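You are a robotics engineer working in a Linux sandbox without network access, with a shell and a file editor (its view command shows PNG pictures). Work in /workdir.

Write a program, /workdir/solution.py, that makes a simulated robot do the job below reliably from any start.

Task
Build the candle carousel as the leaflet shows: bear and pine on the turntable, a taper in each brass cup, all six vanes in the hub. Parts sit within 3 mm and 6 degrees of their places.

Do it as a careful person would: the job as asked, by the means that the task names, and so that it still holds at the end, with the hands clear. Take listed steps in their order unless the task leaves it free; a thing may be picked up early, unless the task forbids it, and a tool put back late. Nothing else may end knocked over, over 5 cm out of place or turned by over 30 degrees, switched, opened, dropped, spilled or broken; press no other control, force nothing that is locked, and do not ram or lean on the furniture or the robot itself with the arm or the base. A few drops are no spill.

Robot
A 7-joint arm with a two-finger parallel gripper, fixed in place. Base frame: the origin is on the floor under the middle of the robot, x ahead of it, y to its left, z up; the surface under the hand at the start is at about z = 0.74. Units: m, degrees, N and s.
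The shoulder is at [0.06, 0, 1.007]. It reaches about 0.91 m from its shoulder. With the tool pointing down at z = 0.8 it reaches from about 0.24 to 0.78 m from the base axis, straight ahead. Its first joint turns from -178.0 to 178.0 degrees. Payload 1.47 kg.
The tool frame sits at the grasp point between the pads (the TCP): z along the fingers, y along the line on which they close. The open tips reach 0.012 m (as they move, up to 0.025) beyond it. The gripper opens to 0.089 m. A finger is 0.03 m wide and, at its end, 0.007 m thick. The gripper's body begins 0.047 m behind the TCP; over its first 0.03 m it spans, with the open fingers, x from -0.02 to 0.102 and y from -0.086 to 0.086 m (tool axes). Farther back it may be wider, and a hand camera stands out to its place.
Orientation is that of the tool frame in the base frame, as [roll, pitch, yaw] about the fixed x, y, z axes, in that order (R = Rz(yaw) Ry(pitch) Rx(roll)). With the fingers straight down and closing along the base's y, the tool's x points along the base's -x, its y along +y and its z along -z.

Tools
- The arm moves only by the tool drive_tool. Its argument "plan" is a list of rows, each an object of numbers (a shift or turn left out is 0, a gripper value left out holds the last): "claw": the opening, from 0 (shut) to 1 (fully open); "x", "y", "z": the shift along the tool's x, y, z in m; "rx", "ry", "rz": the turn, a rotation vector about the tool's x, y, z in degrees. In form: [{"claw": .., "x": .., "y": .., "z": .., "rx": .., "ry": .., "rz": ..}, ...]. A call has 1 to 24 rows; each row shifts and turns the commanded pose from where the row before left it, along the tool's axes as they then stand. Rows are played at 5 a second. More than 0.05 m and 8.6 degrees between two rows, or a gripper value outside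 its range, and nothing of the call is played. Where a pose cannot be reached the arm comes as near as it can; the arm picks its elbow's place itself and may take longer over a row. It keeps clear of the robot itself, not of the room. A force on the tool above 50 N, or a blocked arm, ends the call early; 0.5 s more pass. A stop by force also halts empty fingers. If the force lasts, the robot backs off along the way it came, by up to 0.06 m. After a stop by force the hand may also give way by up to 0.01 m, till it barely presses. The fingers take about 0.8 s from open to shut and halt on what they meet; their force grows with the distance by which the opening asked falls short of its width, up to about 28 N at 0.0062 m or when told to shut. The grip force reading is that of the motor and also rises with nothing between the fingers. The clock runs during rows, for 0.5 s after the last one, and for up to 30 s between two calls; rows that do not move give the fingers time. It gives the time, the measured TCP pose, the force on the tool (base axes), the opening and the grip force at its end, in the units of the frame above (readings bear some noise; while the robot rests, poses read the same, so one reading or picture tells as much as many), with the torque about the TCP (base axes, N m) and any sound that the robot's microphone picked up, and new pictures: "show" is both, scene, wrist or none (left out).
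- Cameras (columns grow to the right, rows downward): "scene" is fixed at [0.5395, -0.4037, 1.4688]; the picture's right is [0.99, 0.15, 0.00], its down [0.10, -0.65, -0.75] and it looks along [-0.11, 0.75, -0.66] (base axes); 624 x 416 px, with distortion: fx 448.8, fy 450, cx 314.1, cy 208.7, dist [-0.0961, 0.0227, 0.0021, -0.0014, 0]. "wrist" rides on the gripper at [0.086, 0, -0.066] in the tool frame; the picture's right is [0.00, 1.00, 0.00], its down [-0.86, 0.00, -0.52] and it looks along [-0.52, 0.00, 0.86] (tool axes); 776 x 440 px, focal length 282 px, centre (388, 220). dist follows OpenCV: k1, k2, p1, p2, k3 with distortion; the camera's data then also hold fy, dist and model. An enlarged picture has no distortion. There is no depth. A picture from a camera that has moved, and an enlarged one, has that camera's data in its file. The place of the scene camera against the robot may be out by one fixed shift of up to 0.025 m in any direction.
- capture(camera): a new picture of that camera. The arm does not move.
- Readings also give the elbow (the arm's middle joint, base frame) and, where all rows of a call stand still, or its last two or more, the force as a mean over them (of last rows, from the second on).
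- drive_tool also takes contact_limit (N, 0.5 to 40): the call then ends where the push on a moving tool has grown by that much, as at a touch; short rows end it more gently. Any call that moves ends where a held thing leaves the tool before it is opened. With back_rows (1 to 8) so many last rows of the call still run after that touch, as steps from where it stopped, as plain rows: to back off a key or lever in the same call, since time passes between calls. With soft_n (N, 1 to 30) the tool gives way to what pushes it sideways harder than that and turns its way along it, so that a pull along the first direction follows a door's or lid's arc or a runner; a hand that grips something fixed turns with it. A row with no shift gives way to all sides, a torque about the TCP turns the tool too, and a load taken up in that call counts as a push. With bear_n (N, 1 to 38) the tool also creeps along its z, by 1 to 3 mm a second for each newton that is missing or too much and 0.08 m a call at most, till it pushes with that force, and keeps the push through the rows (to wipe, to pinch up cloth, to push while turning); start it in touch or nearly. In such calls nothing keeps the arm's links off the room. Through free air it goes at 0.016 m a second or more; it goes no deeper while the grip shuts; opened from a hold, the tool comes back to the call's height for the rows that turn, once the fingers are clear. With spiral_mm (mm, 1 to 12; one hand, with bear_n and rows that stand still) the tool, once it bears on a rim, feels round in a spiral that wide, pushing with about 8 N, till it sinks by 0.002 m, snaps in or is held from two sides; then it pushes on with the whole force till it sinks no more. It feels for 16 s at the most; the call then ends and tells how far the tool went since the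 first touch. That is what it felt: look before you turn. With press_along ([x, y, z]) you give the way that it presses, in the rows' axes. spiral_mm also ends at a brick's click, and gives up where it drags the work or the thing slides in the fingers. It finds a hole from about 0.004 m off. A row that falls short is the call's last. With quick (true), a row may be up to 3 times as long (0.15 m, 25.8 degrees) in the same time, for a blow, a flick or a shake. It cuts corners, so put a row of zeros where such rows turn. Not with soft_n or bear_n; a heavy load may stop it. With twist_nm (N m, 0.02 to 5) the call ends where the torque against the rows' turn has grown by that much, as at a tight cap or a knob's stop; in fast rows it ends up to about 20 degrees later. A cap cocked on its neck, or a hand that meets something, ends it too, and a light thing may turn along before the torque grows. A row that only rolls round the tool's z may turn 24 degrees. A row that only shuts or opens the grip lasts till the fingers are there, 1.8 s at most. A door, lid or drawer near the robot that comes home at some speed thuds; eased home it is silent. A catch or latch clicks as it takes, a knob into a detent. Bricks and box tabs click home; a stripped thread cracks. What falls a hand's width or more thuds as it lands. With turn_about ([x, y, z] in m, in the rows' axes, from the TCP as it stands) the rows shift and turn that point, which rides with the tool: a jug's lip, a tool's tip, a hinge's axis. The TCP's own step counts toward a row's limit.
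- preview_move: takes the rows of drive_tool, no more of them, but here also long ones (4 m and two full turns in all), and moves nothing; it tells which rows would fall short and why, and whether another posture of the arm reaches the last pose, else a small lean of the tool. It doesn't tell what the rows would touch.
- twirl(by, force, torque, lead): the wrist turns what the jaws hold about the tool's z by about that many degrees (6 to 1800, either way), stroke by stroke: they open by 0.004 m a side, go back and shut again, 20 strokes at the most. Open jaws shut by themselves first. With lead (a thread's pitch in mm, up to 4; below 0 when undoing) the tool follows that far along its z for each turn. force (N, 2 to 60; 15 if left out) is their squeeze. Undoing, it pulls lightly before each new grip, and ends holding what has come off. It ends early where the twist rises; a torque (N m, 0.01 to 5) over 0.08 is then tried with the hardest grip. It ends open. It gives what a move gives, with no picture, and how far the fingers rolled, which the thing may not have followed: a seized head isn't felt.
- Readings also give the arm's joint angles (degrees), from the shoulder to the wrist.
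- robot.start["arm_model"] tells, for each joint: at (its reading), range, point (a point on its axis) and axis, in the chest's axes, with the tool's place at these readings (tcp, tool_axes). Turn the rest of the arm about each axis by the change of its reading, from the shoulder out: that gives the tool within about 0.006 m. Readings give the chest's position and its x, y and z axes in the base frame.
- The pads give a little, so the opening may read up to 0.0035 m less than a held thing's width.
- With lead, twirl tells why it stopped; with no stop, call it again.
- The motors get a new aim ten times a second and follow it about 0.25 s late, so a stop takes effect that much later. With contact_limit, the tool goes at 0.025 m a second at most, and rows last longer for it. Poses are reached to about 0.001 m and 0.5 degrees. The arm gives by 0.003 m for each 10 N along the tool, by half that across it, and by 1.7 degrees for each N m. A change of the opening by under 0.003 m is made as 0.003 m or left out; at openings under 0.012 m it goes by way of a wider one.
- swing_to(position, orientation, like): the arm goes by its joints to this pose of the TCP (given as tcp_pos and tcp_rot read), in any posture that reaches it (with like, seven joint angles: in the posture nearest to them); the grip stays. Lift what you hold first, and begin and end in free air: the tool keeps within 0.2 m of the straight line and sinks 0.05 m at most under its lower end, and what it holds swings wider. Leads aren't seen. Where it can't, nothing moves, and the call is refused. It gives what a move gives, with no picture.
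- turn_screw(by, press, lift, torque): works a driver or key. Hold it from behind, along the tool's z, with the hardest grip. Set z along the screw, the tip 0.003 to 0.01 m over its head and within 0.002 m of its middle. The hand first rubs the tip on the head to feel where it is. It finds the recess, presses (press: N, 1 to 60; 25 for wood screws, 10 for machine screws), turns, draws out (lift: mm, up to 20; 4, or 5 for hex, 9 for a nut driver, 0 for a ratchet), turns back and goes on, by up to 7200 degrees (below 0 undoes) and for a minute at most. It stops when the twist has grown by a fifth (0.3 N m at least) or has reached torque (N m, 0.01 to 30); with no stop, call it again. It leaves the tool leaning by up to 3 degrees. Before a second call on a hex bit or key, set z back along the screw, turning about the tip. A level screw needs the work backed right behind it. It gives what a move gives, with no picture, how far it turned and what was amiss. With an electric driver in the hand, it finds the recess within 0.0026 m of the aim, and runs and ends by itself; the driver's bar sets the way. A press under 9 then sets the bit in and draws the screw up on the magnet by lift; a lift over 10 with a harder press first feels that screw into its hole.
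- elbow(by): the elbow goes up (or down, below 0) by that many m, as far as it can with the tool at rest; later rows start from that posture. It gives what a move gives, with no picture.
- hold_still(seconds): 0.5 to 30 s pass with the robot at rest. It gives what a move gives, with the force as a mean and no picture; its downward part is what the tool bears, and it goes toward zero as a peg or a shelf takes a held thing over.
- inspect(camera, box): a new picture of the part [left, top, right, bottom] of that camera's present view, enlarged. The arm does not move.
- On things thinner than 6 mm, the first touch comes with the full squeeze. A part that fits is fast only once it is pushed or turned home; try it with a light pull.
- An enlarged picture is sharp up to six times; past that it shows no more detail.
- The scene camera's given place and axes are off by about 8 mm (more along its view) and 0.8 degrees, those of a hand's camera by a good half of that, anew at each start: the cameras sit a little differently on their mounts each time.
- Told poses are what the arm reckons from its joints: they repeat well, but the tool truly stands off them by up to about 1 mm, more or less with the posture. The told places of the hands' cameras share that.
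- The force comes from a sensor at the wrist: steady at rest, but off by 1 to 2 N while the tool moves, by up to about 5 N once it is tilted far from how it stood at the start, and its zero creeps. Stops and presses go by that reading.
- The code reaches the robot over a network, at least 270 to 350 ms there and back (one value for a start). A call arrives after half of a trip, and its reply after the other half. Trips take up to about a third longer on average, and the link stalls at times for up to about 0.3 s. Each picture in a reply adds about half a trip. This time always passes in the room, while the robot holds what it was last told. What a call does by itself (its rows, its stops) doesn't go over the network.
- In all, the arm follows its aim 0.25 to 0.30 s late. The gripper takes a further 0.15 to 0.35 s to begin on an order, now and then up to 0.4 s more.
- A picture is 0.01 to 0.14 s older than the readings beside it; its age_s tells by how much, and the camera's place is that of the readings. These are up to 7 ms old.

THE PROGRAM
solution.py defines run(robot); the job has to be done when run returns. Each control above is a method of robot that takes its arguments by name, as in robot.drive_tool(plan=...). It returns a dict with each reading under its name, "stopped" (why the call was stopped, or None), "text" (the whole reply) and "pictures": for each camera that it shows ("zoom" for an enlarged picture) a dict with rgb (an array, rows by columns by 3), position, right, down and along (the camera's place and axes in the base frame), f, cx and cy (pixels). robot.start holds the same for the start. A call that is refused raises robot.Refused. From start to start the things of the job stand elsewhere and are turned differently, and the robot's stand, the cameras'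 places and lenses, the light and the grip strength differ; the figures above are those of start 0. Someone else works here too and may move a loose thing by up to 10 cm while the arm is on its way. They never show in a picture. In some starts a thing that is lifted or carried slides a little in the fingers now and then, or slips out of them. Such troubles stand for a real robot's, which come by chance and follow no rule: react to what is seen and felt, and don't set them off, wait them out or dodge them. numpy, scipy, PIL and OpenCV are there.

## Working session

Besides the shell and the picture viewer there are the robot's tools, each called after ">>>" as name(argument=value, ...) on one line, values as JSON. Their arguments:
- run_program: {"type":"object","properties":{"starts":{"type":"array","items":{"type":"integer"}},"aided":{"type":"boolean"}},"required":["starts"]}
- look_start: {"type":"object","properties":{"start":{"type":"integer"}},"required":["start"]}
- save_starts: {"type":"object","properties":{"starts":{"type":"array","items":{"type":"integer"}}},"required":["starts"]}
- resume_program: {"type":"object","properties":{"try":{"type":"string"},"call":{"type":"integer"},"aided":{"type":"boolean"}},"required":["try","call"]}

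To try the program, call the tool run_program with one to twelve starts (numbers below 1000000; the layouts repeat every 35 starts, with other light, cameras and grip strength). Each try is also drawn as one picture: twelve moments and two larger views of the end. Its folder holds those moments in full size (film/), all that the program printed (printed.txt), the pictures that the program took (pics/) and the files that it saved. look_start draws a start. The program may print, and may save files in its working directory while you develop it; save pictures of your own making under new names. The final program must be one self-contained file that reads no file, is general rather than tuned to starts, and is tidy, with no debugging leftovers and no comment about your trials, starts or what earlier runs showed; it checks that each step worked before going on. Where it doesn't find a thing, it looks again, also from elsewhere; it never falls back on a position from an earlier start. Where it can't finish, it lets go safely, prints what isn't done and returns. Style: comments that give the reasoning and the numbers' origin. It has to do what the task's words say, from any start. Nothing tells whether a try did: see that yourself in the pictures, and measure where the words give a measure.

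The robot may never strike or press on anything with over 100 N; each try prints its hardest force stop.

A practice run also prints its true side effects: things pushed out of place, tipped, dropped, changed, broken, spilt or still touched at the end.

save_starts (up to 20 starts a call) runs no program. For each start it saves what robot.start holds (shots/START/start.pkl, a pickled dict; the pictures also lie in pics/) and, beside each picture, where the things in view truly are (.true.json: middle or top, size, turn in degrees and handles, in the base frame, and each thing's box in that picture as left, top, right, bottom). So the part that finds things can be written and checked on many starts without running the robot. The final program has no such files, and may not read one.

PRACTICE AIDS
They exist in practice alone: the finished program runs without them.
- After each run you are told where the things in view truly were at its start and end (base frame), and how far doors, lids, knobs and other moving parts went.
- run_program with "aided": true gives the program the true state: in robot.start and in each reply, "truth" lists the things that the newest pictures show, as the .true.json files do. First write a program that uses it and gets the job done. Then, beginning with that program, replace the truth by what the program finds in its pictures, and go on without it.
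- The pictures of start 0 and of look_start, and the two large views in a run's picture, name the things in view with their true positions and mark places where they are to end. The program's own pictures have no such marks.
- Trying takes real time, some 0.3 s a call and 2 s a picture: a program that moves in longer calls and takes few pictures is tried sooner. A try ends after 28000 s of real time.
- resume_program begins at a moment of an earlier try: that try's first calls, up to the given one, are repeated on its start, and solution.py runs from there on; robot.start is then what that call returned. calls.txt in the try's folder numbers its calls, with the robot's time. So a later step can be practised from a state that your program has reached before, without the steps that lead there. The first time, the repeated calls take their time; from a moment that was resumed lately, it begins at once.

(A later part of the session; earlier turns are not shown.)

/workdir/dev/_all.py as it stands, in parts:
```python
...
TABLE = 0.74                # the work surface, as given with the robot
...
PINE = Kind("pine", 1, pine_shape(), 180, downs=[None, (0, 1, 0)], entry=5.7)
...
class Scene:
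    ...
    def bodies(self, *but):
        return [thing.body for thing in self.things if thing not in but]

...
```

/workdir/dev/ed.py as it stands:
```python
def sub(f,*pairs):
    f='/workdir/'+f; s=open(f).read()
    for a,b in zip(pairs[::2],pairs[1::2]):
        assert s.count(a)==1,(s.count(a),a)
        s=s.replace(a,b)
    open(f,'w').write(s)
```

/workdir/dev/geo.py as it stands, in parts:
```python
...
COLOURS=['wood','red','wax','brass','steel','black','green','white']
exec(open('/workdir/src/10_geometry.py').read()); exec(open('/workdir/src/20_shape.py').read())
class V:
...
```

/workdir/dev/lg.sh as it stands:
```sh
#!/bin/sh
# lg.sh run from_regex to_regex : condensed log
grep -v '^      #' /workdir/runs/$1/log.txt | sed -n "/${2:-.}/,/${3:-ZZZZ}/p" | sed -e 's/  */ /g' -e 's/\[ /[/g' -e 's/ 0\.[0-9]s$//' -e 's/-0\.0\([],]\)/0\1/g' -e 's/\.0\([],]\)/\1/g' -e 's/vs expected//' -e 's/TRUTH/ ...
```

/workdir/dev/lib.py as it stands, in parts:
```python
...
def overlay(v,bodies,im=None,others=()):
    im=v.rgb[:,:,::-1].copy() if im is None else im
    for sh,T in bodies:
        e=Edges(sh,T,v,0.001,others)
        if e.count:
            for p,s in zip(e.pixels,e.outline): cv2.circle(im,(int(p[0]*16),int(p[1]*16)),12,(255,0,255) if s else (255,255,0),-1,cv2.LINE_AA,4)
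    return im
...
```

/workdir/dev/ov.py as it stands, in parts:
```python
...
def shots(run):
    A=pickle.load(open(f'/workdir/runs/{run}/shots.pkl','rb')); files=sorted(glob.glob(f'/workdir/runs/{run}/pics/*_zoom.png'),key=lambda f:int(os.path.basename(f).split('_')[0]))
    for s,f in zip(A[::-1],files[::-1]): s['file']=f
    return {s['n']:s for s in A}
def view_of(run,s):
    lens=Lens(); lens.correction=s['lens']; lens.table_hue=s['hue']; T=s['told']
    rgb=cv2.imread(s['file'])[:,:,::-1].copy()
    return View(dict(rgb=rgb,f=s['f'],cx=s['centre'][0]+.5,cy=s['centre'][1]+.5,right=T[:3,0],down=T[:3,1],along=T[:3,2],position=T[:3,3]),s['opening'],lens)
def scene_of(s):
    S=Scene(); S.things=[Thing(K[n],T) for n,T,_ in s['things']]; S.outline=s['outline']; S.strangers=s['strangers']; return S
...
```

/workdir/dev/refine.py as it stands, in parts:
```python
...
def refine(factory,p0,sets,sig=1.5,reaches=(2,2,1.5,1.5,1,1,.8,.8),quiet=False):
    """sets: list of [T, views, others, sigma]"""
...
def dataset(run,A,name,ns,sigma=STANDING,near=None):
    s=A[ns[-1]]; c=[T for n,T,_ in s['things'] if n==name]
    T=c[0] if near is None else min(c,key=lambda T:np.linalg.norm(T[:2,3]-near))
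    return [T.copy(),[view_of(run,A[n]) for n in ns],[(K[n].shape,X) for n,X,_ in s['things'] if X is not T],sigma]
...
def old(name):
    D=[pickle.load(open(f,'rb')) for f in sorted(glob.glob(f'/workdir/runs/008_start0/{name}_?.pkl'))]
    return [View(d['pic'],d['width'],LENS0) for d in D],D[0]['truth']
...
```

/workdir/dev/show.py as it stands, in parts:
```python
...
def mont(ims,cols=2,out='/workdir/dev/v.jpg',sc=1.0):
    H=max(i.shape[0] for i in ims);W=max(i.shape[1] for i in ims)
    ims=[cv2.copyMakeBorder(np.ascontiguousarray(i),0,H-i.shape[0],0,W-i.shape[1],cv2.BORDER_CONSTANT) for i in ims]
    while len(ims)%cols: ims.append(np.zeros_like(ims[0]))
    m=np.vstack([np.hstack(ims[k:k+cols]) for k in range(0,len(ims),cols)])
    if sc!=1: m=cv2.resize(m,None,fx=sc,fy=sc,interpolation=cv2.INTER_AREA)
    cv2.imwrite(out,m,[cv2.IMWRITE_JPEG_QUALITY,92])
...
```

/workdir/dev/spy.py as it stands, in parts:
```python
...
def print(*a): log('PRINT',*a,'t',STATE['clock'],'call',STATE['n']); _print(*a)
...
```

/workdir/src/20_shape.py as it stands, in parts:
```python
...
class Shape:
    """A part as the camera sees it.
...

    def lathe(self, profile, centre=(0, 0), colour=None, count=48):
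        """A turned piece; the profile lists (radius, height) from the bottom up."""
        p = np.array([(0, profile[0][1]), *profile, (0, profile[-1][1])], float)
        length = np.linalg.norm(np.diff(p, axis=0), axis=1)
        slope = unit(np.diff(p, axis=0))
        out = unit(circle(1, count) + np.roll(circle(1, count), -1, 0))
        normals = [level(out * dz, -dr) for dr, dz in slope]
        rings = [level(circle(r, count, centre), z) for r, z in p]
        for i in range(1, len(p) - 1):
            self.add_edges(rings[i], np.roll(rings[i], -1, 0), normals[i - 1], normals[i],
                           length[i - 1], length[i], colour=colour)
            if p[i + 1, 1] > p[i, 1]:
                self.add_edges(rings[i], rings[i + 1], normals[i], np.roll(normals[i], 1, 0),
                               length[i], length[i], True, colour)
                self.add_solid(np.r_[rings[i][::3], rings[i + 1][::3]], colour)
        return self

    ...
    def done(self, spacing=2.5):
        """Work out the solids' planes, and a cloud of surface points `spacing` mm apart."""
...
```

```bash
cd /workdir && dev/lg.sh 017_start0 | grep -E '^STEP|PRINT|SURVEY|lowered|TABLE|calibrated|SLID|NOT built|reconsider' | cut -c1-130 | head -75
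```

```text
SURVEY t 5.0
 calibrated [1.7,4.9,-2.1] [0,-0.2,-0.1] T d[-0.2 0.4 0.5] yaw 0 tilt 0/0
 calibrated near [1.9,4.7,-2.2] [0,-0.2,0]
STEP turntable t 95.5 call 40
 lowered: touched True short [0.1 0.4 1.8]
STEP bear t 152.9 call 75
 plan bear cost 8.2 2.5s grasp [1.8,0,47.3] [180,15,0] w8.0 TABLE [536.4,-20,740] [0,0,0]
 plan bear cost 8.2 1.7s grasp [1.8,0,47.3] [180,15,0] w8.0 TABLE [536.4,-20,740] [0,0,0]
 plan bear cost 8.1 0.3s grasp [2.1,-0.1,47.4] [179.6,14.6,-0.1] w7.9 TABLE [536.4,-20,740] [0,0,0]
 NOT built 6s cpu
STEP bear t 203.4 call 98
 plan bear cost 8.1 2.1s grasp [-2,0,47.8] [180,0,0] w8.0 TABLE [543.3,-21.8,740] [0,0,150]
 plan bear cost 8.1 2.1s grasp [-2,0,47.8] [180,0,0] w8.0 TABLE [543.3,-21.8,740] [0,0,150]
 plan bear cost 8.1 0.3s grasp [-2,-0.1,47] [179.7,-0.4,-0.1] w7.9 TABLE [543.3,-18.1,740] [0,0,-150]
 NOT built 5s cpu
STEP bear t 249.0 call 122
 plan bear cost 8.1 2.3s grasp [-2,0,47.8] [-180,0,-180] w8.0 TABLE [543.3,-21.8,740] [0,0,150]
 plan bear cost 8.1 2.2s grasp [-2,0,47.8] [-180,0,-180] w8.0 TABLE [543.3,-21.8,740] [0,0,150]
 plan bear cost 8.1 0.3s grasp [-2.1,0.1,48.5] [179.8,0,180] w7.9 TABLE [540.1,-23.7,740] [0,0,90]
 NOT built 6s cpu
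STEP bear t 298.2 call 148
 lowered: touched False short [-0.3 -0. -0.3]
STEP pine t 356.7 call 187
 plan pine cost 8.8 2.4s grasp [0,0,53.8] [180,0,0] w8.0 TABLE [540.1,-20,740] [0,0,0]
 reconsider pine 0.60->0.60 T d[0. -0. -0.5] yaw 0 tilt 0/0 2s
 plan pine cost 8.8 1.8s grasp [0,0,53.8] [180,0,0] w8.0 TABLE [540.1,-20,740] [0,0,0]
 plan pine cost 8.4 0.3s grasp [0.1,-0.1,54.4] [179.6,-0.3,0] w7.9 TABLE [540.1,-20,740] [0,0,0]
 NOT built 9s cpu
STEP pine t 410.2 call 213
 plan pine cost 8.6 1.8s grasp [7.4,0,46.8] [180,30,0] w8.0 TABLE [540.1,-20,740] [0,0,0]
 reconsider pine 0.56->0.56 T d[-0.8 0.8 -0.5] yaw 1 tilt 0/0 2s
 plan pine cost 8.9 1.8s grasp [0,0,53.8] [-180,0,-180] w8.0 TABLE [540.1,-20,740] [0,0,-30]
 plan pine cost 8.5 0.3s grasp [0.1,0.1,53.8] [179.7,0.3,180] w7.9 TABLE [540.1,-20,740] [0,0,-30]
 NOT built 7s cpu
STEP pine t 467.6 call 243
 hold pine s0.70 seen0.25  [1.6,-0.1,1.1] [0.8,-2.6,0.1] SLID T d[0.4 0.6 -1.1] yaw -0 tilt 3/0
 lowered: touched False short [-0.8 0. 0.5]
STEP taper t 526.7 call 281
 lowered: touched True short [0.7 0.3 4.1]
 lowered: touched True short [0.7 0. 3.6]
STEP taper t 601.9 call 321
 hold taper s0.46 seen0.76  [-2.5,-0.8,3.9] [-0.9,-1.4,2.5] SLID T d[1. 2.4 -4.1] yaw 0 tilt 1/1
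 lowered: touched True short [-0. 1.4 10.5]
PRINT Setback: the arm fell short: out of reach. t 665.6 call 355
 plan taper cost 8.5 0.3s grasp [2.6,0.1,79.3] [-179.1,-1.3,22.5] w17.5 TABLE [540.1,-20,740] [0,0,-60]
SURVEY t 683.9
STEP taper t 743.0 call 403
 hold taper s0.48 seen0.74  [-1.5,-0.5,2.8] [0.4,-1.5,1.8] SLID T d[0.6 1.7 -2.3] yaw 0 tilt 0/1
 lowered: touched True short [-0.4 0.4 13.5]
PRINT Setback: the arm fell short: out of reach. t 809.4 call 438
 plan taper cost 8.9 0.2s grasp [1.2,1.4,78] [179.5,-1.5,61.8] w18.0 TABLE [620.1,-80,740] [0,0,-60]
SURVEY t 829.7
STEP taper t 865.8 call 470
PRINT Setback: the taper does not sit in the fingers as it should. t 909.6 call 494
 plan taper cost 8.9 0.2s grasp [0,-0.1,74.7] [-180,-0.8,80] w18.0 TABLE [620.1,-80,740] [0,0,-90]
SURVEY t 929.6
STEP taper t 970.3 call 530
 lowered: touched True short [-0.6 0.4 3. ]
STEP taper t 1032.0 call 562
 hold taper s0.71 seen0.65  [-1.7,-0.6,1.5] [0.3,-0.1,-2] SLID T d[-0.7 -2.5 -1.3] yaw 0 tilt 0/0
 lowered: touched True short [0. -0.5 13.3]
 lowered: touched False short [-0. -0.6 1.3]
STEP hub t 1136.2 call 620
 lowered: touched False short [0.5 0. 1.5]
STEP vane t 1191.4 call 651
 lowered: touched False short [-0.4 0.4 1. ]
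STEP vane t 1254.8 call 683
 hold vane s0.74 seen0.35  [1,-0.4,-0.3] [0.7,0.2,0.8] SLID T d[-0.3 -1. -0.2] yaw -0 tilt 1/2
 lowered: touched False short [0.6 0.1 0.3]
STEP vane t 1311.3 call 713
 plan vane cost 9.2 0.5s grasp [19.2,0.1,29.8] [179.7,-0.4,179.8] w7.9 TABLE [515.6,85.1,754] [-19,8.7,-62.5]
 NOT built 18s cpu
STEP vane t 1404.0 call 759
PRINT Setback: something was in the way to the vane. t 1443.7 call 778
SURVEY t 1448.3
```

```bash
cd /workdir && dev/lg.sh 017_start0 'STEP vane t 1254' 'SURVEY t 1448' | grep -v 'refit \(base\|turn\|bear\|pine\|taper\|vane holder\|candle\)' | sed -n '12,62p'; grep -E '#(70[5-9]|71[0-3]) ' runs/017_start0/log.txt | cut -c7-200; dev/lg.sh 017_start0 'SURVEY t 1448' | grep -E '^STEP|PRINT|SURVEY|lowered' | cut -c1-100 | awk 'NR<12||NR%6==0'
```

```text
 refit vane s0.87 seen4.0/5 moved [-0.1 -0.1 0.2] 0.2deg T d[-1. 0.3 0.5] yaw -0 tilt 5/5
 hold vane s0.70 seen0.32  [0,-0.3,0] [0.5,1,0] T d[0. -0.8 -1.5] yaw -0 tilt 6/5
 plan vane cost 0.3 0.0s grasp [21.5,0.3,28.3] [179.5,-7,180] w7.9 seat [357.9,341.6,921.3] [-0.1,-0.2,20.6]
 approach
 find_carousel
 hold vane s0.69 seen0.37  [0.3,-0.2,0.1] [0.3,0.9,0] T d[0.6 0.5 -0.8] yaw 0 tilt 0/2
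 refit hub s0.68 seen0.9/1 moved [0.5 0.3 -0. ] 1.3deg misfit 0.4mm 0.1deg T d[-0.4 0.5 -0.9] yaw 0 tilt 0/5
 hold vane s0.62 seen0.37  [0.2,-0.2,0] [0.3,0.8,-0.1] T d[0.7 0.5 -0.7] yaw 1 tilt 0/2
 refit hub s0.66 seen0.9/1 moved [-0. -0.1 -0. ] 0.2deg misfit 0.4mm 0.1deg T d[-0.4 0.5 -0.9] yaw 1 tilt 0/5
 hold vane s0.74 seen0.35  [1,-0.4,-0.3] [0.7,0.2,0.8] SLID T d[-0.3 -1. -0.2] yaw -0 tilt 1/2
 refit hub s0.63 seen1.8/2 moved [-0.2 0. 0. ] 0.2deg misfit 0.5mm 0.2deg T d[-0.5 0.5 -0.8] yaw 0 tilt 0/5
 insert
 settled [0.3 -0.1 0. ] 0.4deg
 lowered: touched False short [0.6 0.1 0.3]
 refit hub s0.66 seen0.9/1 moved [0.8 0.3 -0. ] 0.9deg misfit 0.6mm 0.1deg T d[-0.7 -0.2 -0.8] yaw 1 tilt 0/4
 refit vane s0.60 seen0.6/1 moved [0. 0.4 0.1] 2.3deg misfit 0.4mm 2.3deg T d[-0.8 -0.4 4.8] yaw -1 tilt 2/7
 built 9s cpu
STEP vane t 1311.3 call 713
 plan vane cost 0.8 0.9s grasp [19,0,30.3] [-180,0,-180] w7.8 seat [338.7,315.9,921.2] [-0.1,-0.1,-97.8]
 plan vane cost 4.3 2.5s grasp [12.3,0,29.3] [-180,16,-180] w7.8 seat [338.7,315.9,921.2] [-0.1,-0.1,-97.8]
 plan vane cost 0.7 0.5s grasp [19,0,30.3] [-180,0,-180] w7.8 seat [338.7,315.9,921.2] [-0.1,-0.1,-97.8]
 plan vane cost 2.8 0.8s grasp [19,0,30.3] [180,0,0] w7.8 seat [338.7,315.9,921.2] [-0.1,-0.1,-97.8]
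 study vane [467.8,188.3,765.1] [0.4,4.9,-40.3]
 refit vane s0.88 seen3.0/4 moved [-1.1 -0.4 -0.8] 0.2deg T d[-1.1 0.5 -0.2] yaw -0 tilt 5/5
 plan vane cost 0.8 0.5s grasp [19,0,30.3] [-180,0,-180] w7.8 seat [338.7,315.9,921.2] [-0.1,-0.1,-97.8]
 take
 refit vane s0.86 seen3.7/5 moved [0. -0.2 -0.3] 0.1deg T d[-1. 0.3 -0.4] yaw -0 tilt 5/5
 hold vane s0.60 seen0.34  [0,-0.2,-0.1] [0.3,-0.6,0] T d[-0.7 0.1 -0.1] yaw -0 tilt 4/5
 plan vane cost 0.5 0.0s grasp [19.1,0.2,29.8] [179.7,-0.6,-180] w7.9 seat [338.7,315.9,921.2] [-0.1,-0.1,-97.8]
 approach
 find_carousel
 hold vane s0.62 seen0.40  [0,-0.1,0] [0.3,-0.4,-0.1] T d[-0.8 -0.1 -0.2] yaw 1 tilt 0/0
 refit hub s0.59 seen0.8/1 moved [-0. -1. -0.1] 1.6deg misfit 0.6mm 0.1deg T d[-1.1 -0.6 -1. ] yaw -0 tilt 0/4
 hold vane s0.59 seen0.39  [-0.1,-0.2,0] [0.3,-0.7,-0.1] T d[-0.6 -0.3 -0. ] yaw 1 tilt 0/0
 refit hub s0.59 seen0.8/1 moved [0. -0. 0.] 0.6deg misfit 0.6mm 0.1deg T d[-1.1 -0.6 -1. ] yaw 0 tilt 0/4
 hold vane s0.63 seen0.39  [0,-0.1,-0.1] [0.2,-0.3,0] T d[-0.2 -0.3 -0.9] yaw -0 tilt 0/1
 refit hub s0.55 seen1.7/2 moved [-0.1 0.1 0.1] 0.5deg misfit 0.5mm 0.1deg T d[-1.2 -0.5 -0.8] yaw -0 tilt 0/4
 find_carousel
 hold vane s0.62 seen0.40  [0,-0.1,0] [0.3,-0.4,-0.1] T d[-1.1 0.2 -0.5] yaw 0 tilt 0/1
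 refit hub s0.52 seen0.9/1 moved [0.2 0.1 -0.1] 0.2deg misfit 0.5mm 0.1deg T d[-1.1 -0.3 -1. ] yaw 0 tilt 0/4
 plan vane cost 0.2 0.0s grasp [19.1,0.1,29.9] [179.7,-0.4,179.9] w7.9 seat [358.7,341.6,920.9] [0,0.1,21.2]
 approach
 find_carousel
 hold vane s0.58 seen0.49  [0,-0.1,0] [0.2,-0.4,-0.1] T d[0.6 -0. -0.7] yaw 0 tilt 0/1
 refit hub s0.43 seen0.8/1 moved [0.1 0.5 0. ] 1.9deg misfit 0.6mm 0.1deg T d[-0.8 -0.1 -1. ] yaw -0 tilt 0/4
 plan vane cost 0.5 0.0s grasp [19.2,0.1,29.8] [179.8,-0.4,179.9] w7.9 seat [338.1,316.1,921] [-0.1,-0.1,-99.2]
 approach
 find_carousel
 hold vane s0.66 seen0.40  [0,-0.1,0] [0.3,-0.5,-0.1] T d[-0. 0.3 -0.4] yaw -0 tilt 0/0
 refit hub s0.48 seen0.9/1 moved [0.8 -0.3 -0. ] 0.7deg misfit 0.6mm 0.1deg T d[-0.9 -0.5 -1.2] yaw 0 tilt 0/4
 plan vane cost 0.2 0.0s grasp [19.2,0.1,29.9] [179.7,-0.5,179.9] w7.9 seat [344.1,353.4,920.8] [0.1,0,81]
#705 inspect [0, 0, 776, 440]
#706 inspect [55, 67, 712, 440]
#707 drive t1301.5 n8 [0.3783, 0.3487, 0.9724] [179.9, -6.7, -158.7] w0.0079 F[-0.2, -0.5, 0.4] q[44, 5, 3, 109, 3, 72, -156] ''
#708 inspect [57, 68, 712, 440]
#709 drive t1304.0 n3 [0.3796, 0.3486, 0.9653] [179.7, -7.4, -158.1] w0.0079 F[-0.2, -0.4, 0.6] q[44, 6, 3, 109, 3, 72, -157] ''
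#710 drive t1307.5 n13 [0.3799, 0.3488, 0.9486] [179.7, -7.5, -158.1] w0.0079 F[-0.1, -0.4, 1.5] q[43, 7, 3, 111, 3, 69, -157] ''
#711 drive t1309.1 n2 [0.3798, 0.3488, 0.9485] [179.7, -7.5, -158.1] w0.0161 F[-0.2, -0.4, 0.7] q[43, 7, 3, 111, 3, 69, -157] ''
#712 drive t1311.3 n7 [0.3851, 0.3509, 1.0134] [179.5, -7.6, -158.0] w0.0161 F[-0.4, -0.2, 0.9] q[43, 6, 3, 101, 3, 80, -157] ''
#713 inspect [148, 75, 619, 342]
SURVEY t 1448.3
PRINT Setback: the pine is not where it was. t 1512.5 call 820
SURVEY t 1517.8
STEP vane t 1641.3 call 905
STEP vane t 1719.2 call 950
STEP vane t 1794.5 call 988
STEP vane t 1871.6 call 1030
STEP vane t 1947.8 call 1069
STEP vane t 2025.4 call 1111
STEP vane t 2104.1 call 1154
STEP vane t 2181.5 call 1196
STEP vane t 2256.4 call 1236
STEP vane t 2725.6 call 1489
STEP vane t 3220.9 call 1748
STEP vane t 3685.0 call 1991
STEP vane t 4157.7 call 2241
STEP vane t 4614.4 call 2485
```

View /workdir/runs/017_start0/film.png

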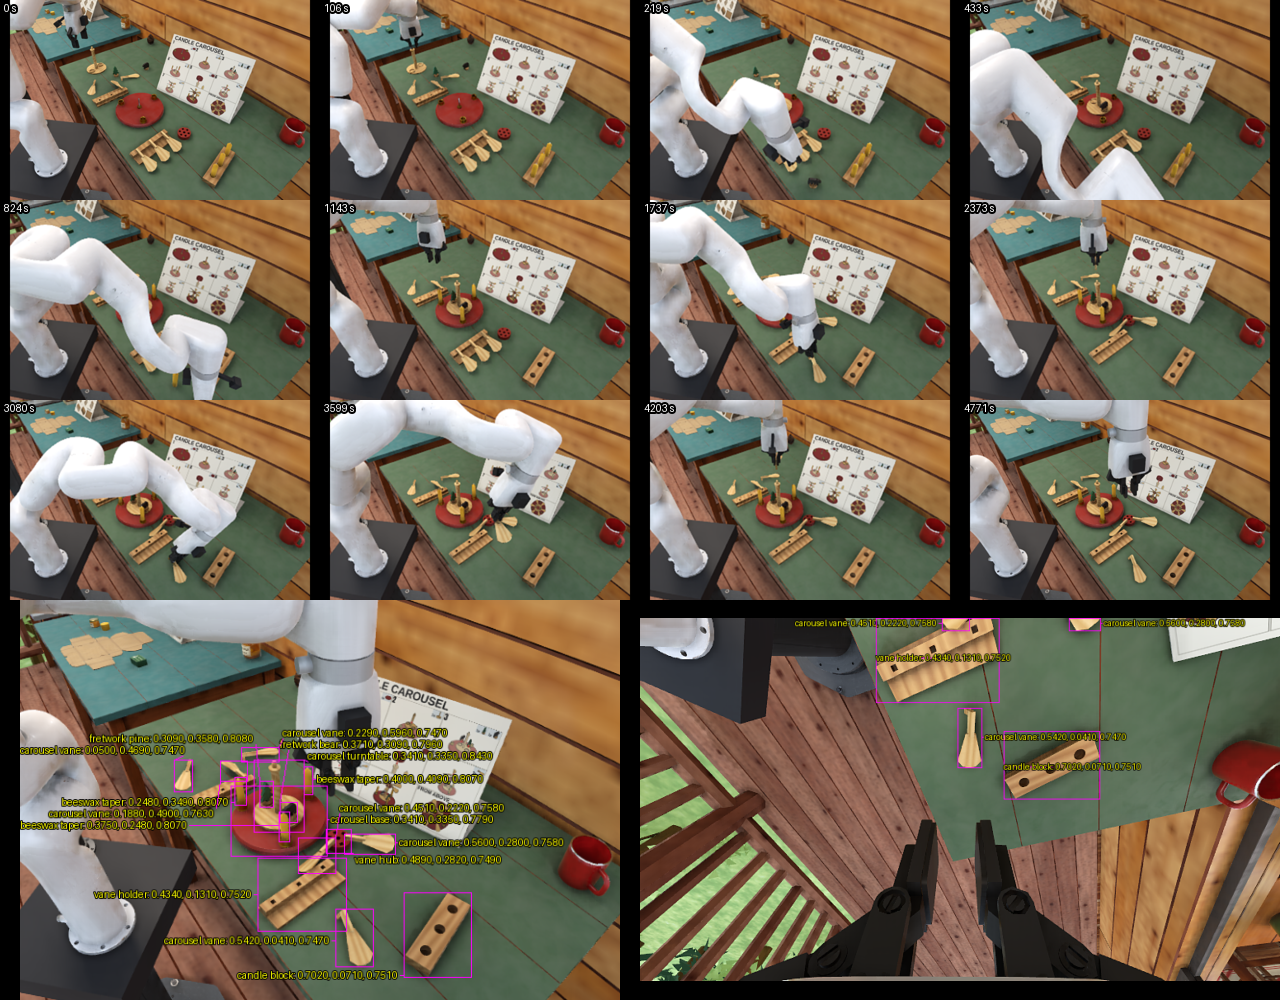

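```bash
cd /workdir && dev/lg.sh 017_start0 'TABLE .515.6' 'STEP vane t 1719' | grep -v 'refit \(base\|turn\|bear\|taper\|vane holder\|candle\)' | head -64; cd dev; python3 -c "
from ov import *
A=shots('017_start0'); last=None
for n,s in A.items():
    h=[(t['centre'],t['tilt']) for t in s['truth'] if 'hub' in t['name']]
    if n>650 and h and (last is None or np.linalg.norm(np.subtract(h[0][0],last))>.002): print(n,h); last=h[0][0]
"
```

```text
 plan vane cost 9.2 0.5s grasp [19.2,0.1,29.8] [179.7,-0.4,179.8] w7.9 TABLE [515.6,85.1,754] [-19,8.7,-62.5]
 put_down
 NOT built 18s cpu
STEP vane t 1404.0 call 759
 plan vane cost 0.6 0.7s grasp [19,0,30.3] [-180,0,-180] w7.8 seat [326,346.3,920.7] [0.1,0,141.3]
 plan vane cost 4.3 2.5s grasp [12.3,0,29.3] [-180,16,-180] w7.8 seat [326,346.3,920.7] [0.1,0,141.3]
 plan vane cost 0.3 0.5s grasp [22.4,0,30] [-180,-8,-180] w7.8 seat [326,346.3,920.7] [0.1,0,141.3]
 plan vane cost 0.8 1.0s grasp [14,0,30.3] [-180,0,-180] w7.8 seat [326,346.3,920.7] [0.1,0,141.3]
 study vane [224.1,453.6,763.5] [-0.3,3.9,135.4]
 refit vane s0.87 seen3.3/4 moved [0.1 -0.1 1.1] 1.1deg T d[-0.6 -0.3 -0. ] yaw -1 tilt 5/5
 refit vane s0.76 seen2.9/4 moved [0.5 -0.1 -0.9] 1.9deg T d[-0.1 0. 0.5] yaw 0 tilt 33/33
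 plan vane cost 0.3 0.5s grasp [22.2,0,28.5] [-180,-8,-180] w7.8 seat [326,346.3,920.7] [0.1,0,141.3]
 take
 refit vane s0.82 seen3.9/5 moved [0.1 0.2 -0.1] 0.2deg T d[-0.6 -0.3 -0. ] yaw -0 tilt 5/5
PRINT Setback: something was in the way to the vane. t 1443.7 call 778
SURVEY t 1448.3
 AUDIT
 refit pine s0.36 seen1.3/3 moved [0.1 0.1 -0.1] 0.5deg misfit 1.0mm 0.5deg T d[0.1 0.4 -0.2] yaw -0 tilt 0/0
 study pine [310.2,359.2,774] [0.2,-0.4,52.6]
 refit pine s0.46 seen2.7/4 moved [-0.8 -0.7 0.2] 2.3deg misfit 0.5mm 2.3deg T d[-0.2 1. 0.1] yaw -2 tilt 1/0
 refit pine s0.38 seen3.3/5 moved [-0. -0.1 0.1] 0.4deg misfit 0.5mm 2.3deg T d[-0.2 1. 0.2] yaw -1 tilt 1/0
 reconsider pine 0.38->0.38 T d[-0.2 1. 0.2] yaw -1 tilt 1/0 1s
PRINT Setback: the pine is not where it was. t 1512.5 call 820
SURVEY t 1517.8
 AUDIT
 refit hub s0.28 seen2.5/3 moved [0.8 -0.2 0.1] 0.8deg misfit 0.5mm 0.1deg T d[0.5 0.4 -0.8] yaw -12 tilt 0/6
 study hub [340.7,335.5,903.1] [0,0.1,85.1]
 refit hub s0.42 seen3.5/4 moved [0.2 0.1 0.5] 13.7deg misfit 0.8mm 0.3deg T d[-0.1 0.7 -0.4] yaw 1 tilt 0/6 1.7s
 refit hub s0.46 seen4.3/5 moved [0. -0.2 0.3] 0.3deg misfit 0.9mm 0.5deg T d[-0.1 0.6 -0.1] yaw 1 tilt 1/6 1.0s
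 refit vane s0.33 seen2.2/3 moved [-0.7 2. -0.6] 2.3deg misfit 0.4mm 0.5deg T d[-0.3 -0.2 4.7] yaw 0 tilt 2/10
 study vane [323.6,342.6,921.8] [0.5,-0.3,158.6]
 refit vane s0.47 seen3.2/4 moved [-0.8 2.1 -1.5] 3.6deg misfit 2.6mm 3.2deg T d[-0.3 0.1 3.1] yaw 0 tilt 4/10
 refit vane s0.79 seen3.9/5 moved [0.1 -0.8 0.2] 5.7deg misfit 1.9mm 8.8deg T d[0.1 -0. -0.2] yaw -0 tilt 9/10
 refit vane s0.43 seen2.4/3 moved [0. 1.1 -0.6] 1.6deg misfit 1.6mm 3.8deg T d[1.7 -0.5 5. ] yaw -2 tilt 3/9
 refit vane s0.80 seen1.5/9 moved [-0.5 -0.7 -1.1] 1.5deg T d[-1.4 0.4 -0.3] yaw -0 tilt 32/33
 refit vane s0.73 seen3.0/9 moved [-0.2 -0.4 0.3] 3.3deg T d[-0.4 -0.2 1.5] yaw 0 tilt 36/33
 refit vane s0.76 seen1.6/9 moved [-1. -0.1 -2.3] 0.9deg T d[-1.3 -0.1 -1.6] yaw -1 tilt 4/5
 refit vane s0.75 seen1.4/9 moved [-1. -0.3 2. ] 1.7deg T d[-0.7 -0.3 0.5] yaw -0 tilt 11/10
 refit vane s0.75 seen3.5/9 moved [-1. 1.2 2.2] 1.9deg T d[-0.5 1.1 1.9] yaw 0 tilt 35/33
 search leaflet effort0 +1 2s ['[633.5,488.5,740] [0,0,-30]']
 search pine effort0 +0 1s []
 search pine effort2 +0 2s []
 search pine effort0 +0 0s []
 search pine effort1 +0 0s []
 search pine effort2 +0 0s []
 search pine effort0 +0 0s []
 search pine effort1 +0 0s []
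 search pine effort2 +0 0s []
 search pine effort0 +1 0s ['[309.2,357.9,773.8] [-0.3,-0.1,55.4]']
 surveyed 25s missing [] strangers 0
STEP vane t 1641.3 call 905
 plan vane cost 1.1 1.1s grasp [14,0,30.3] [-180,0,-180] w7.8 seat [344,317.1,922.1] [-0.3,-0.7,-81.2]
 plan vane cost 4.4 2.3s grasp [12.3,0,29.3] [-180,16,-180] w7.8 seat [344,317.1,922.1] [-0.3,-0.7,-81.2]
 plan vane cost 2.3 1.2s grasp [22.4,0,30] [180,8,0] w7.8 seat [344,317.1,922.1] [-0.3,-0.7,-81.2]
 plan vane cost 0.4 0.5s grasp [22.4,0,30] [-180,-8,-180] w7.8 seat [323.3,342.9,921.8] [0.7,0.1,158.8]
 plan vane cost 0.5 0.7s grasp [19,0,30.3] [-180,0,-180] w7.8 seat [344,317.1,922.1] [-0.3,-0.7,-81.2]
 study vane [322,343.6,922.5] [8.1,7.6,158.6]
 refit vane s0.77 seen3.3/4 moved [0.4 -0.1 -1. ] 1.0deg T d[-0.4 -0.4 0.3] yaw -0 tilt 10/10
 plan vane cost 0.5 0.5s grasp [22.4,0,30] [-180,-8,-180] w7.8 seat [322.9,342.7,921.7] [0.7,0.1,158.8]
 take
 refit vane s0.76 seen3.9/5 moved [0.1 0. -0.2] 0.1deg T d[-0.3 -0.4 0.1] yaw -0 tilt 10/10
 hold vane s0.65 seen0.32  [0.2,-0.2,0.1] [0.4,0.9,0.1] T d[-0.4 0.2 -0.3] yaw -0 tilt 10/10
 plan vane cost 0.0 0.0s grasp [21.9,0.2,30.1] [179.6,-7.1,-179.9] w7.9 seat [322.9,342.7,921.7] [0.7,0.1,158.8]
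 approach
651 [([0.341, 0.334, 0.912], 0)]
783 [([0.341, 0.335, 0.914], 7)]
810 [([0.337, 0.336, 0.915], 14)]
815 [([0.341, 0.335, 0.913], 6)]
920 [([0.341, 0.335, 0.963], 12)]
922 [([0.34, 0.336, 0.961], 7)]
954 [([0.489, 0.282, 0.749], 0)]
```

```bash
cd /workdir/dev
grep -E '#(35[0-5]) ' ../runs/017_start0/log.txt | cut -c7-330; python3 -c "
from ov import *
for run in ('017_start2','017_start0'):
  A=shots(run); out=[]
  for n,s in A.items():
    h=[t['tilt'] for t in s['truth'] if 'hub' in t['name'] and t['centre'][2]>.9]; k=sum(1 for t in s['things'] if t[0]=='vane' and t[2])
    if h and n<780 or h and run=='017_start2': out.append((k,h[0]))
  print(run,[(k,sorted(set(t for kk,t in out if kk==k))) for k in range(7)])
  print([n for n,s in A.items() if s['load'] and s['load'][0]=='taper'][:45])
"; python3 ov.py 017_start0 2 334 343 491 815
```

```text
#350 drive t656.0 n2 [0.3756, 0.2463, 0.8627] [-179.1, -1.1, -105.6] w0.0175 F[0.5, 0.1, 0.0] q[32, -4, 6, 140, -1, 44, 145] ''
#351 drive t657.2 n2 [0.3756, 0.2464, 0.8626] [-179.1, -1.1, -105.6] w0.0175 F[0.4, 0.1, 0.2] q[32, -4, 6, 140, -1, 44, 145] ''
#352 drive t659.9 n15 [0.3751, 0.2476, 0.8516] [-179.2, -0.9, -105.6] w0.0175 F[0.4, 1.3, -0.2] q[32, -3, 6, 141, -1, 42, 145] ''
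#353 drive t662.0 n6 [0.376, 0.2475, 0.87] [-179.1, -1.1, -105.6] w0.0175 F[0.4, -0.2, 0.2] q[32, -5, 6, 139, -1, 46, 145] ''
#354 inspect [187, 107, 653, 371]
#355 drive t665.6 n17 [0.3282, 0.2802, 0.8892] [-179.0, -1.3, -153.5] w0.0175 F[0.5, 0.0, 0.1] q[-29, -28, 72, 138, 31, 58, 175] ''
017_start2 [(0, [0, 1]), (1, [5]), (2, [3]), (3, [0]), (4, [0]), (5, [0]), (6, [0])]
[178, 181, 182, 184, 186, 188, 195, 199, 206, 213, 219, 226, 276, 279, 280, 282, 284, 286, 293, 300, 306, 313, 320, 324, 373, 377, 378, 380, 382, 384, 408, 412, 413, 415, 417, 419, 425, 430, 435, 442, 449, 456, 508, 512, 513]
017_start0 [(0, [0, 1]), (1, [5]), (2, [4, 5]), (3, []), (4, []), (5, []), (6, [])]
[298, 301, 302, 304, 306, 308, 313, 337, 340, 341, 343, 345, 347, 354, 420, 423, 424, 426, 428, 430, 437, 485, 488, 489, 491, 493, 546, 549, 550, 552, 554, 556, 579, 583, 585, 587, 588, 590, 592, 595, 597, 599, 600, 602, 604]Traceback (most recent call last):
  File "/workdir/dev/ov.py", line 17, in <module>
    raw=n.endswith('r'); s=A[int(n.strip('r'))]; v=view_of(run,s); B=scene_of(s).bodies()
                           ~^^^^^^^^^^^^^^^^^^^
KeyError: 334
```

```bash
cd /workdir/dev && python3 ov.py 017_start0 2 337 343 491 815; grep -n -A3 -E '#354 ' ../runs/017_start0/log.txt | cut -c1-200
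```

```text
575:      #354 inspect [187, 107, 653, 371]
576-    hold taper s0.51 seen0.76 vs expected [-0.0, -0.0, -0.0] [-0.1, 0.1, 0.0]  TRUTH d[ 0.2  2.3 -3.8] yaw -0 tilt 0/1
577-    refit base s0.59 seen0.6/1 moved [-0.  -0.8  0. ] 0.4deg  TRUTH d[0.1 0.9 0.6] yaw -0 tilt 0/0 0.4s
578-      #355 drive t665.6 n17 [0.3282, 0.2802, 0.8892] [-179.0, -1.3, -153.5] w0.0175 F[0.5, 0.0, 0.1] q[-29, -28, 72, 138, 31, 58, 175] ''
```

View /workdir/dev/v.jpg

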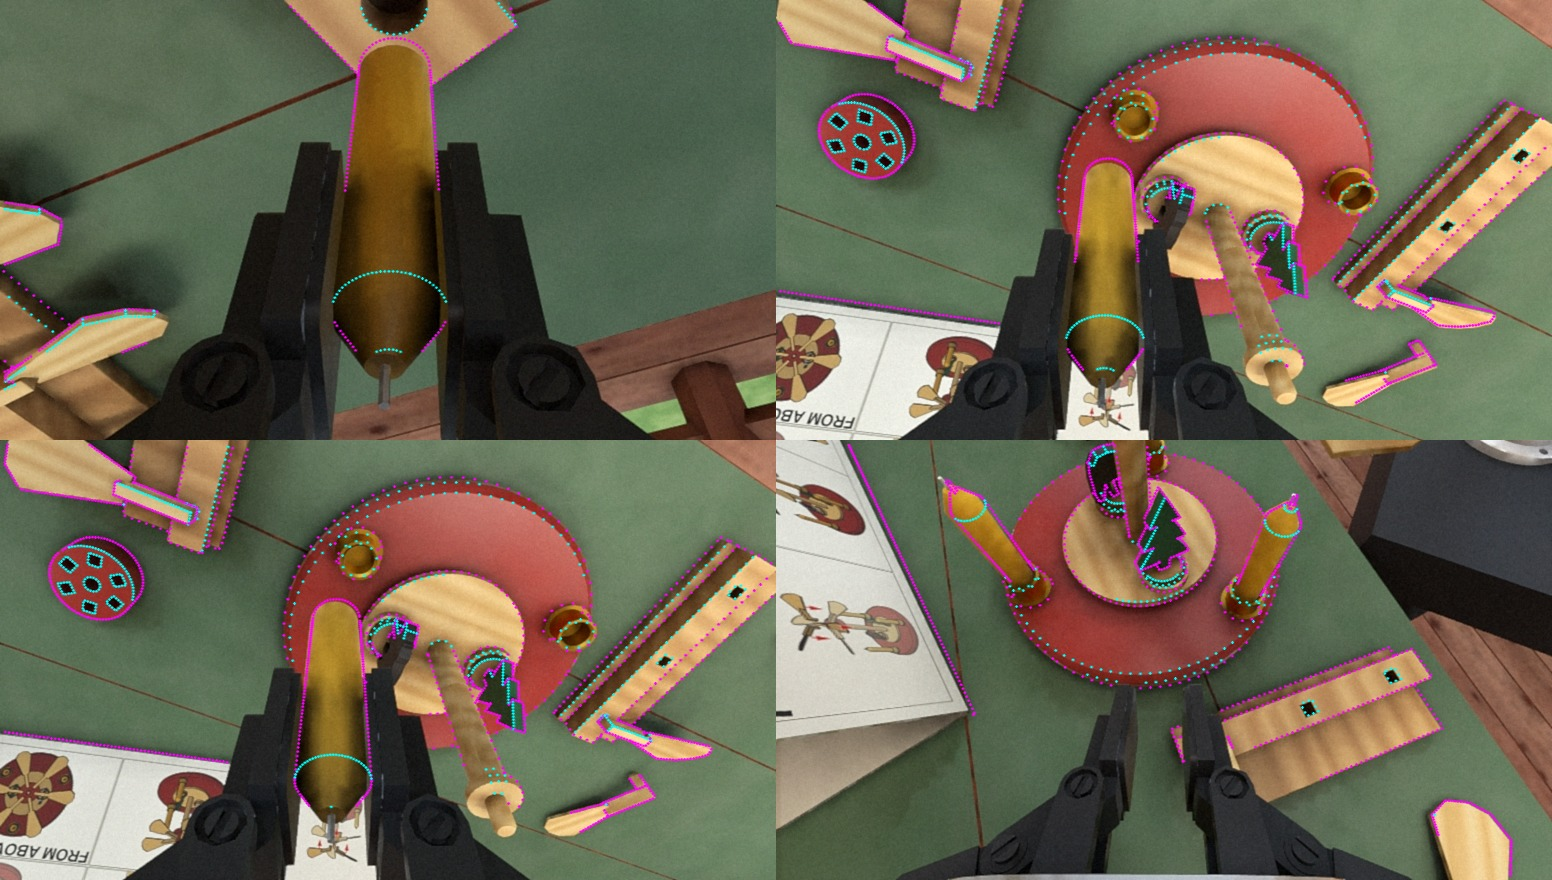

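```bash
cd /workdir/dev && python3 - <<'E'
from refine import *
A=shots('017_start0'); ims=[]
V,_=old('taper')
print([(n,s['load'] is None,round(s['f'])) for n,s in A.items() if 403<=n<=420 or 805<=n<=820])
for im in (V[1].rgb,V[3].rgb,view_of('017_start0',A[407]).rgb if 407 in A else V[2].rgb): ims.append(im[:,:,::-1].copy())
ns=[n for n in A if 403<=n<=420 and A[n]['f']>500 and not A[n]['load']]
ims=ims[:2]+[view_of('017_start0',A[n]).rgb[:,:,::-1].copy() for n in ns[-2:]]
for n in [n for n in A if 806<=n<=820 and A[n]['f']>600][:2]:
    v=view_of('017_start0',A[n]); B=scene_of(A[n]).bodies(); im=v.rgb[:,:,::-1].copy()
    for b in B:
        if b[0] is PINE.shape: overlay(v,[b],im,[x for x in B if x is not b])
    ims.append(im)
mont(ims,2,'v.jpg')
E
```

```text
[(403, True, 1676), (408, True, 282), (409, True, 1682), (411, True, 282), (412, True, 1181), (415, True, 1317), (420, False, 660), (805, True, 371), (807, True, 399), (810, True, 282), (811, True, 1676), (815, True, 282), (816, True, 1027), (820, True, 1676)]
```

View /workdir/dev/v.jpg

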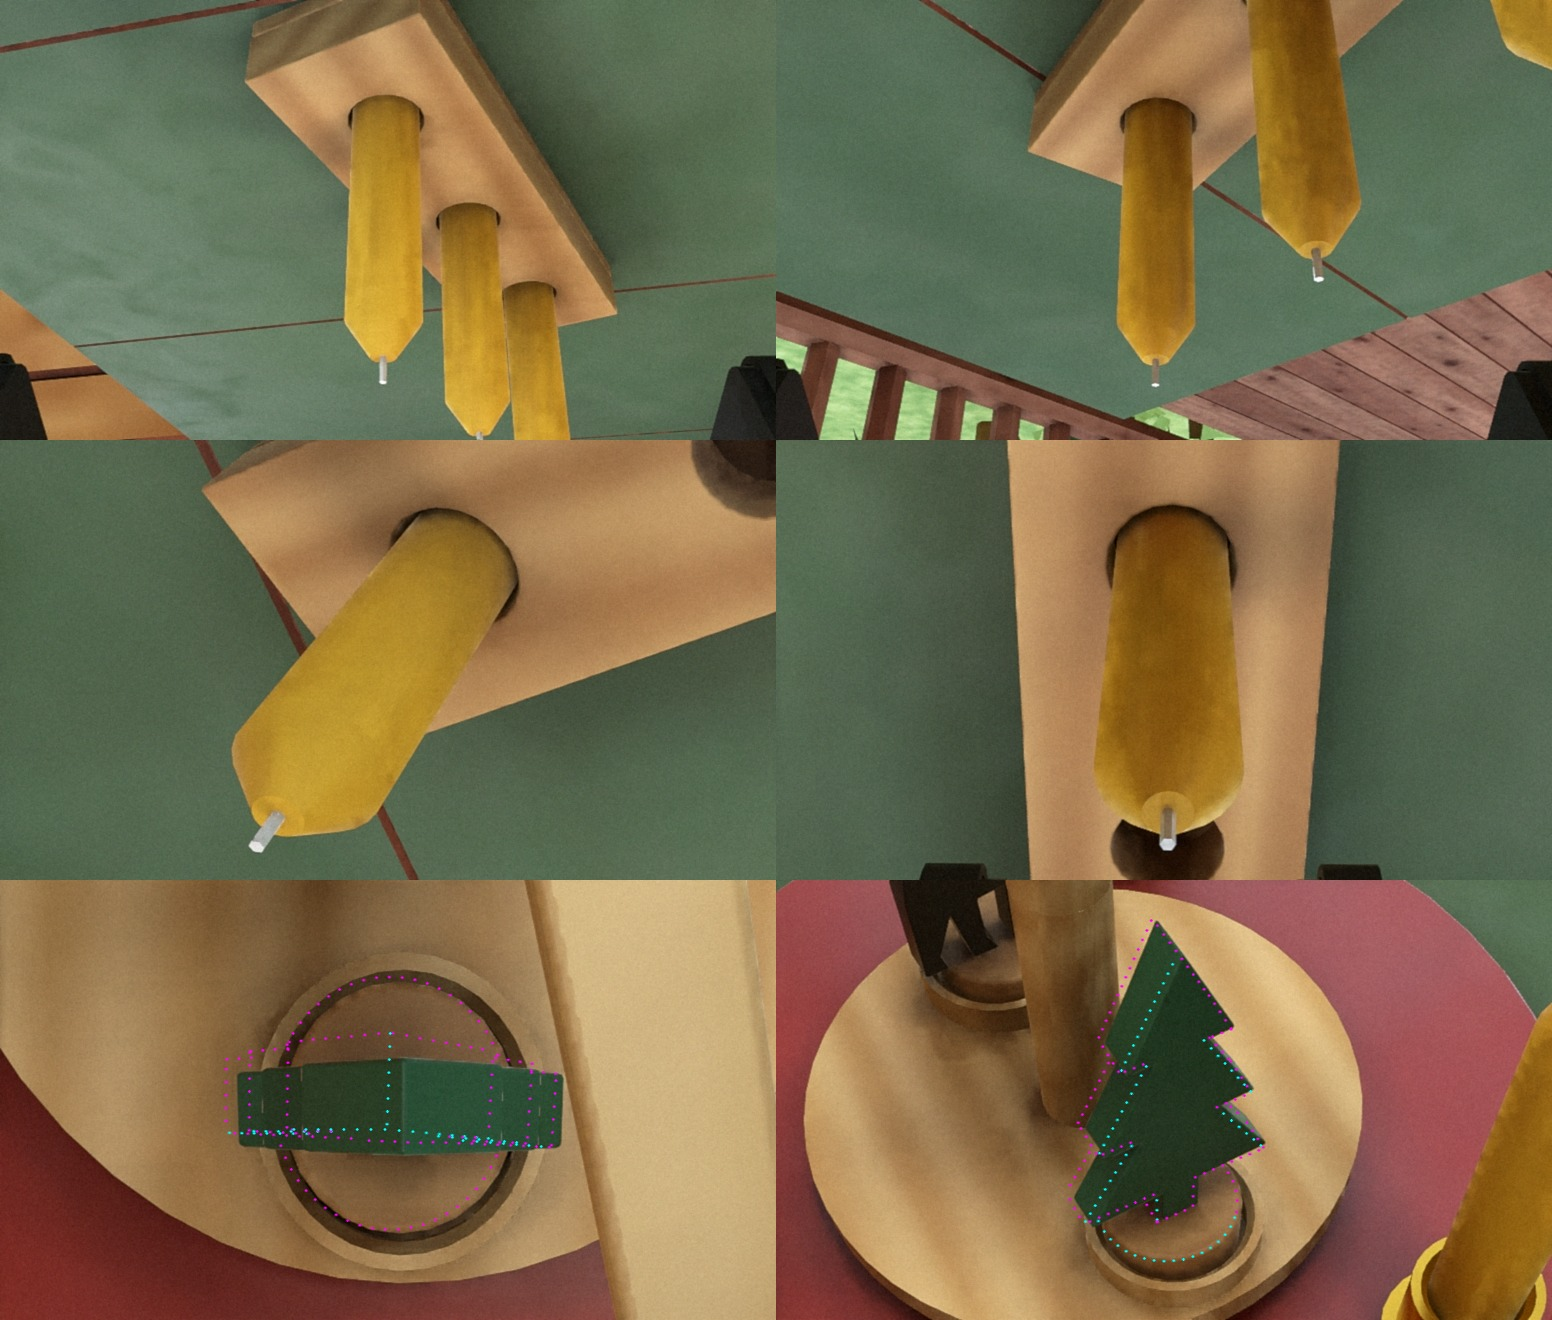

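```bash
cd /workdir/dev && python3 - <<'E'
from ed import sub
sub('src/20_shape.py','''    def lathe(self, profile, centre=(0, 0), colour=None, count=48):
        """A turned piece; the profile lists (radius, height) from the bottom up."""''','''    def lathe(self, profile, centre=(0, 0), colour=None, count=48, smooth=False):
        """A turned piece; the profile lists (radius, height) from the bottom up. A smooth one
        shows only its outline."""''','''                           length[i - 1], length[i], colour=colour)''','''                           length[i - 1], length[i], smooth, colour)''')
E
cat > r4.py <<'E'
from refine import *
np.set_printoptions(precision=2)
def groups(run,name):
    """(A, list of shot numbers) for each study+hover of this kind that ends in taking it"""
    A=shots(run); ns=sorted(A); out=[]
    for i,n in enumerate(ns):
        if A[n]['load'] and A[n]['load'][0]==name and not A[ns[i-1]]['load']:
            pre=[m for m in ns[i-5:i] if A[m]['f']>500 and not A[m]['load']]
            s=A[ns[i-1]]; tool=A[n]['tool']; T=min([T for k,T,_ in s['things'] if k==name],key=lambda T:np.linalg.norm(T[:2,3]-(tool@A[n]['load'][2])[:2,3]))
            out.append((A,pre,T,n))
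    return out
if __name__=='__main__':
  def taper(p):
    return Shape('amber').lathe([(p[0],p[1]),(p[0],p[2]),(p[3],p[4])],smooth=True).lathe([(p[5],p[4]),(p[5],p[6])],colour='steel',smooth=True)
  sets=[]
  for run in ('017_start0','017_start2'):
    for A,pre,T,n in groups(run,'taper'):
        z=T[2,3]; T=T.copy(); T[2,3]=TABLE if z<TABLE+.003 else TABLE+.0055
        sets.append(dataset(run,A,'taper',pre,(3,3,.2 if z<TABLE+.003 else 1,1,1,1),T[:2,3])); sets[-1][0][2,3]=T[2,3]; print(run,pre,round(z*1e3,1),end='; ')
  p=refine(taper,[9,2,76,3,85,.8,91],sets); print(p,[round(s[0][2,3]*1e3,1) for s in sets])
  sh=taper(p).done(0); ims=[overlay(v,[(sh,s[0])],None,s[2]) for s in sets if s[0][2,3]<TABLE+.003 for v in s[1]]
  mont(ims[:4],2,'v.jpg')
E
python3 r4.py
```

```text
017_start0 [287, 290, 293] 746.2; 017_start0 [326, 329, 332] 745.8; 017_start0 [409, 412, 415] 745.6; 017_start0 [474, 477, 480] 740.1; 017_start0 [535, 538, 541] 740.1; 017_start0 [568, 571, 574] 740.2; 017_start2 [167, 170, 173] 746.5; 017_start2 [265, 268, 271] 746.5; 017_start2 [362, 365, 368] 740.3; 017_start2 [397, 400, 403] 746.3; 017_start2 [497, 500, 503] 740.3; 017_start2 [532, 535, 538] 740.3; support [0.91, 0.73, 0.65, 0.85, 0.66, 0.51, 0.85, 0.65, 0.59, 0.93, 0.53, 0.51, 0.95, 0.49, 0.58, 0.97, 0.69, 0.59, 0.89, 0.76, 0.69, 0.87, 0.73, 0.68, 0.92, 0.69, 0.57, 0.91, 0.76, 0.72, 0.87, 0.59, 0.63, 0.98, 0.77, 0.78]
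[ 9.02  2.23 75.81  3.02 85.32  0.76 91.34] [np.float64(745.8), np.float64(745.6), np.float64(745.6), np.float64(739.9), np.float64(739.9), np.float64(739.9), np.float64(746.2), np.float64(746.1), np.float64(740.1), np.float64(746.1), np.float64(740.1), np.float64(740.0)]
```

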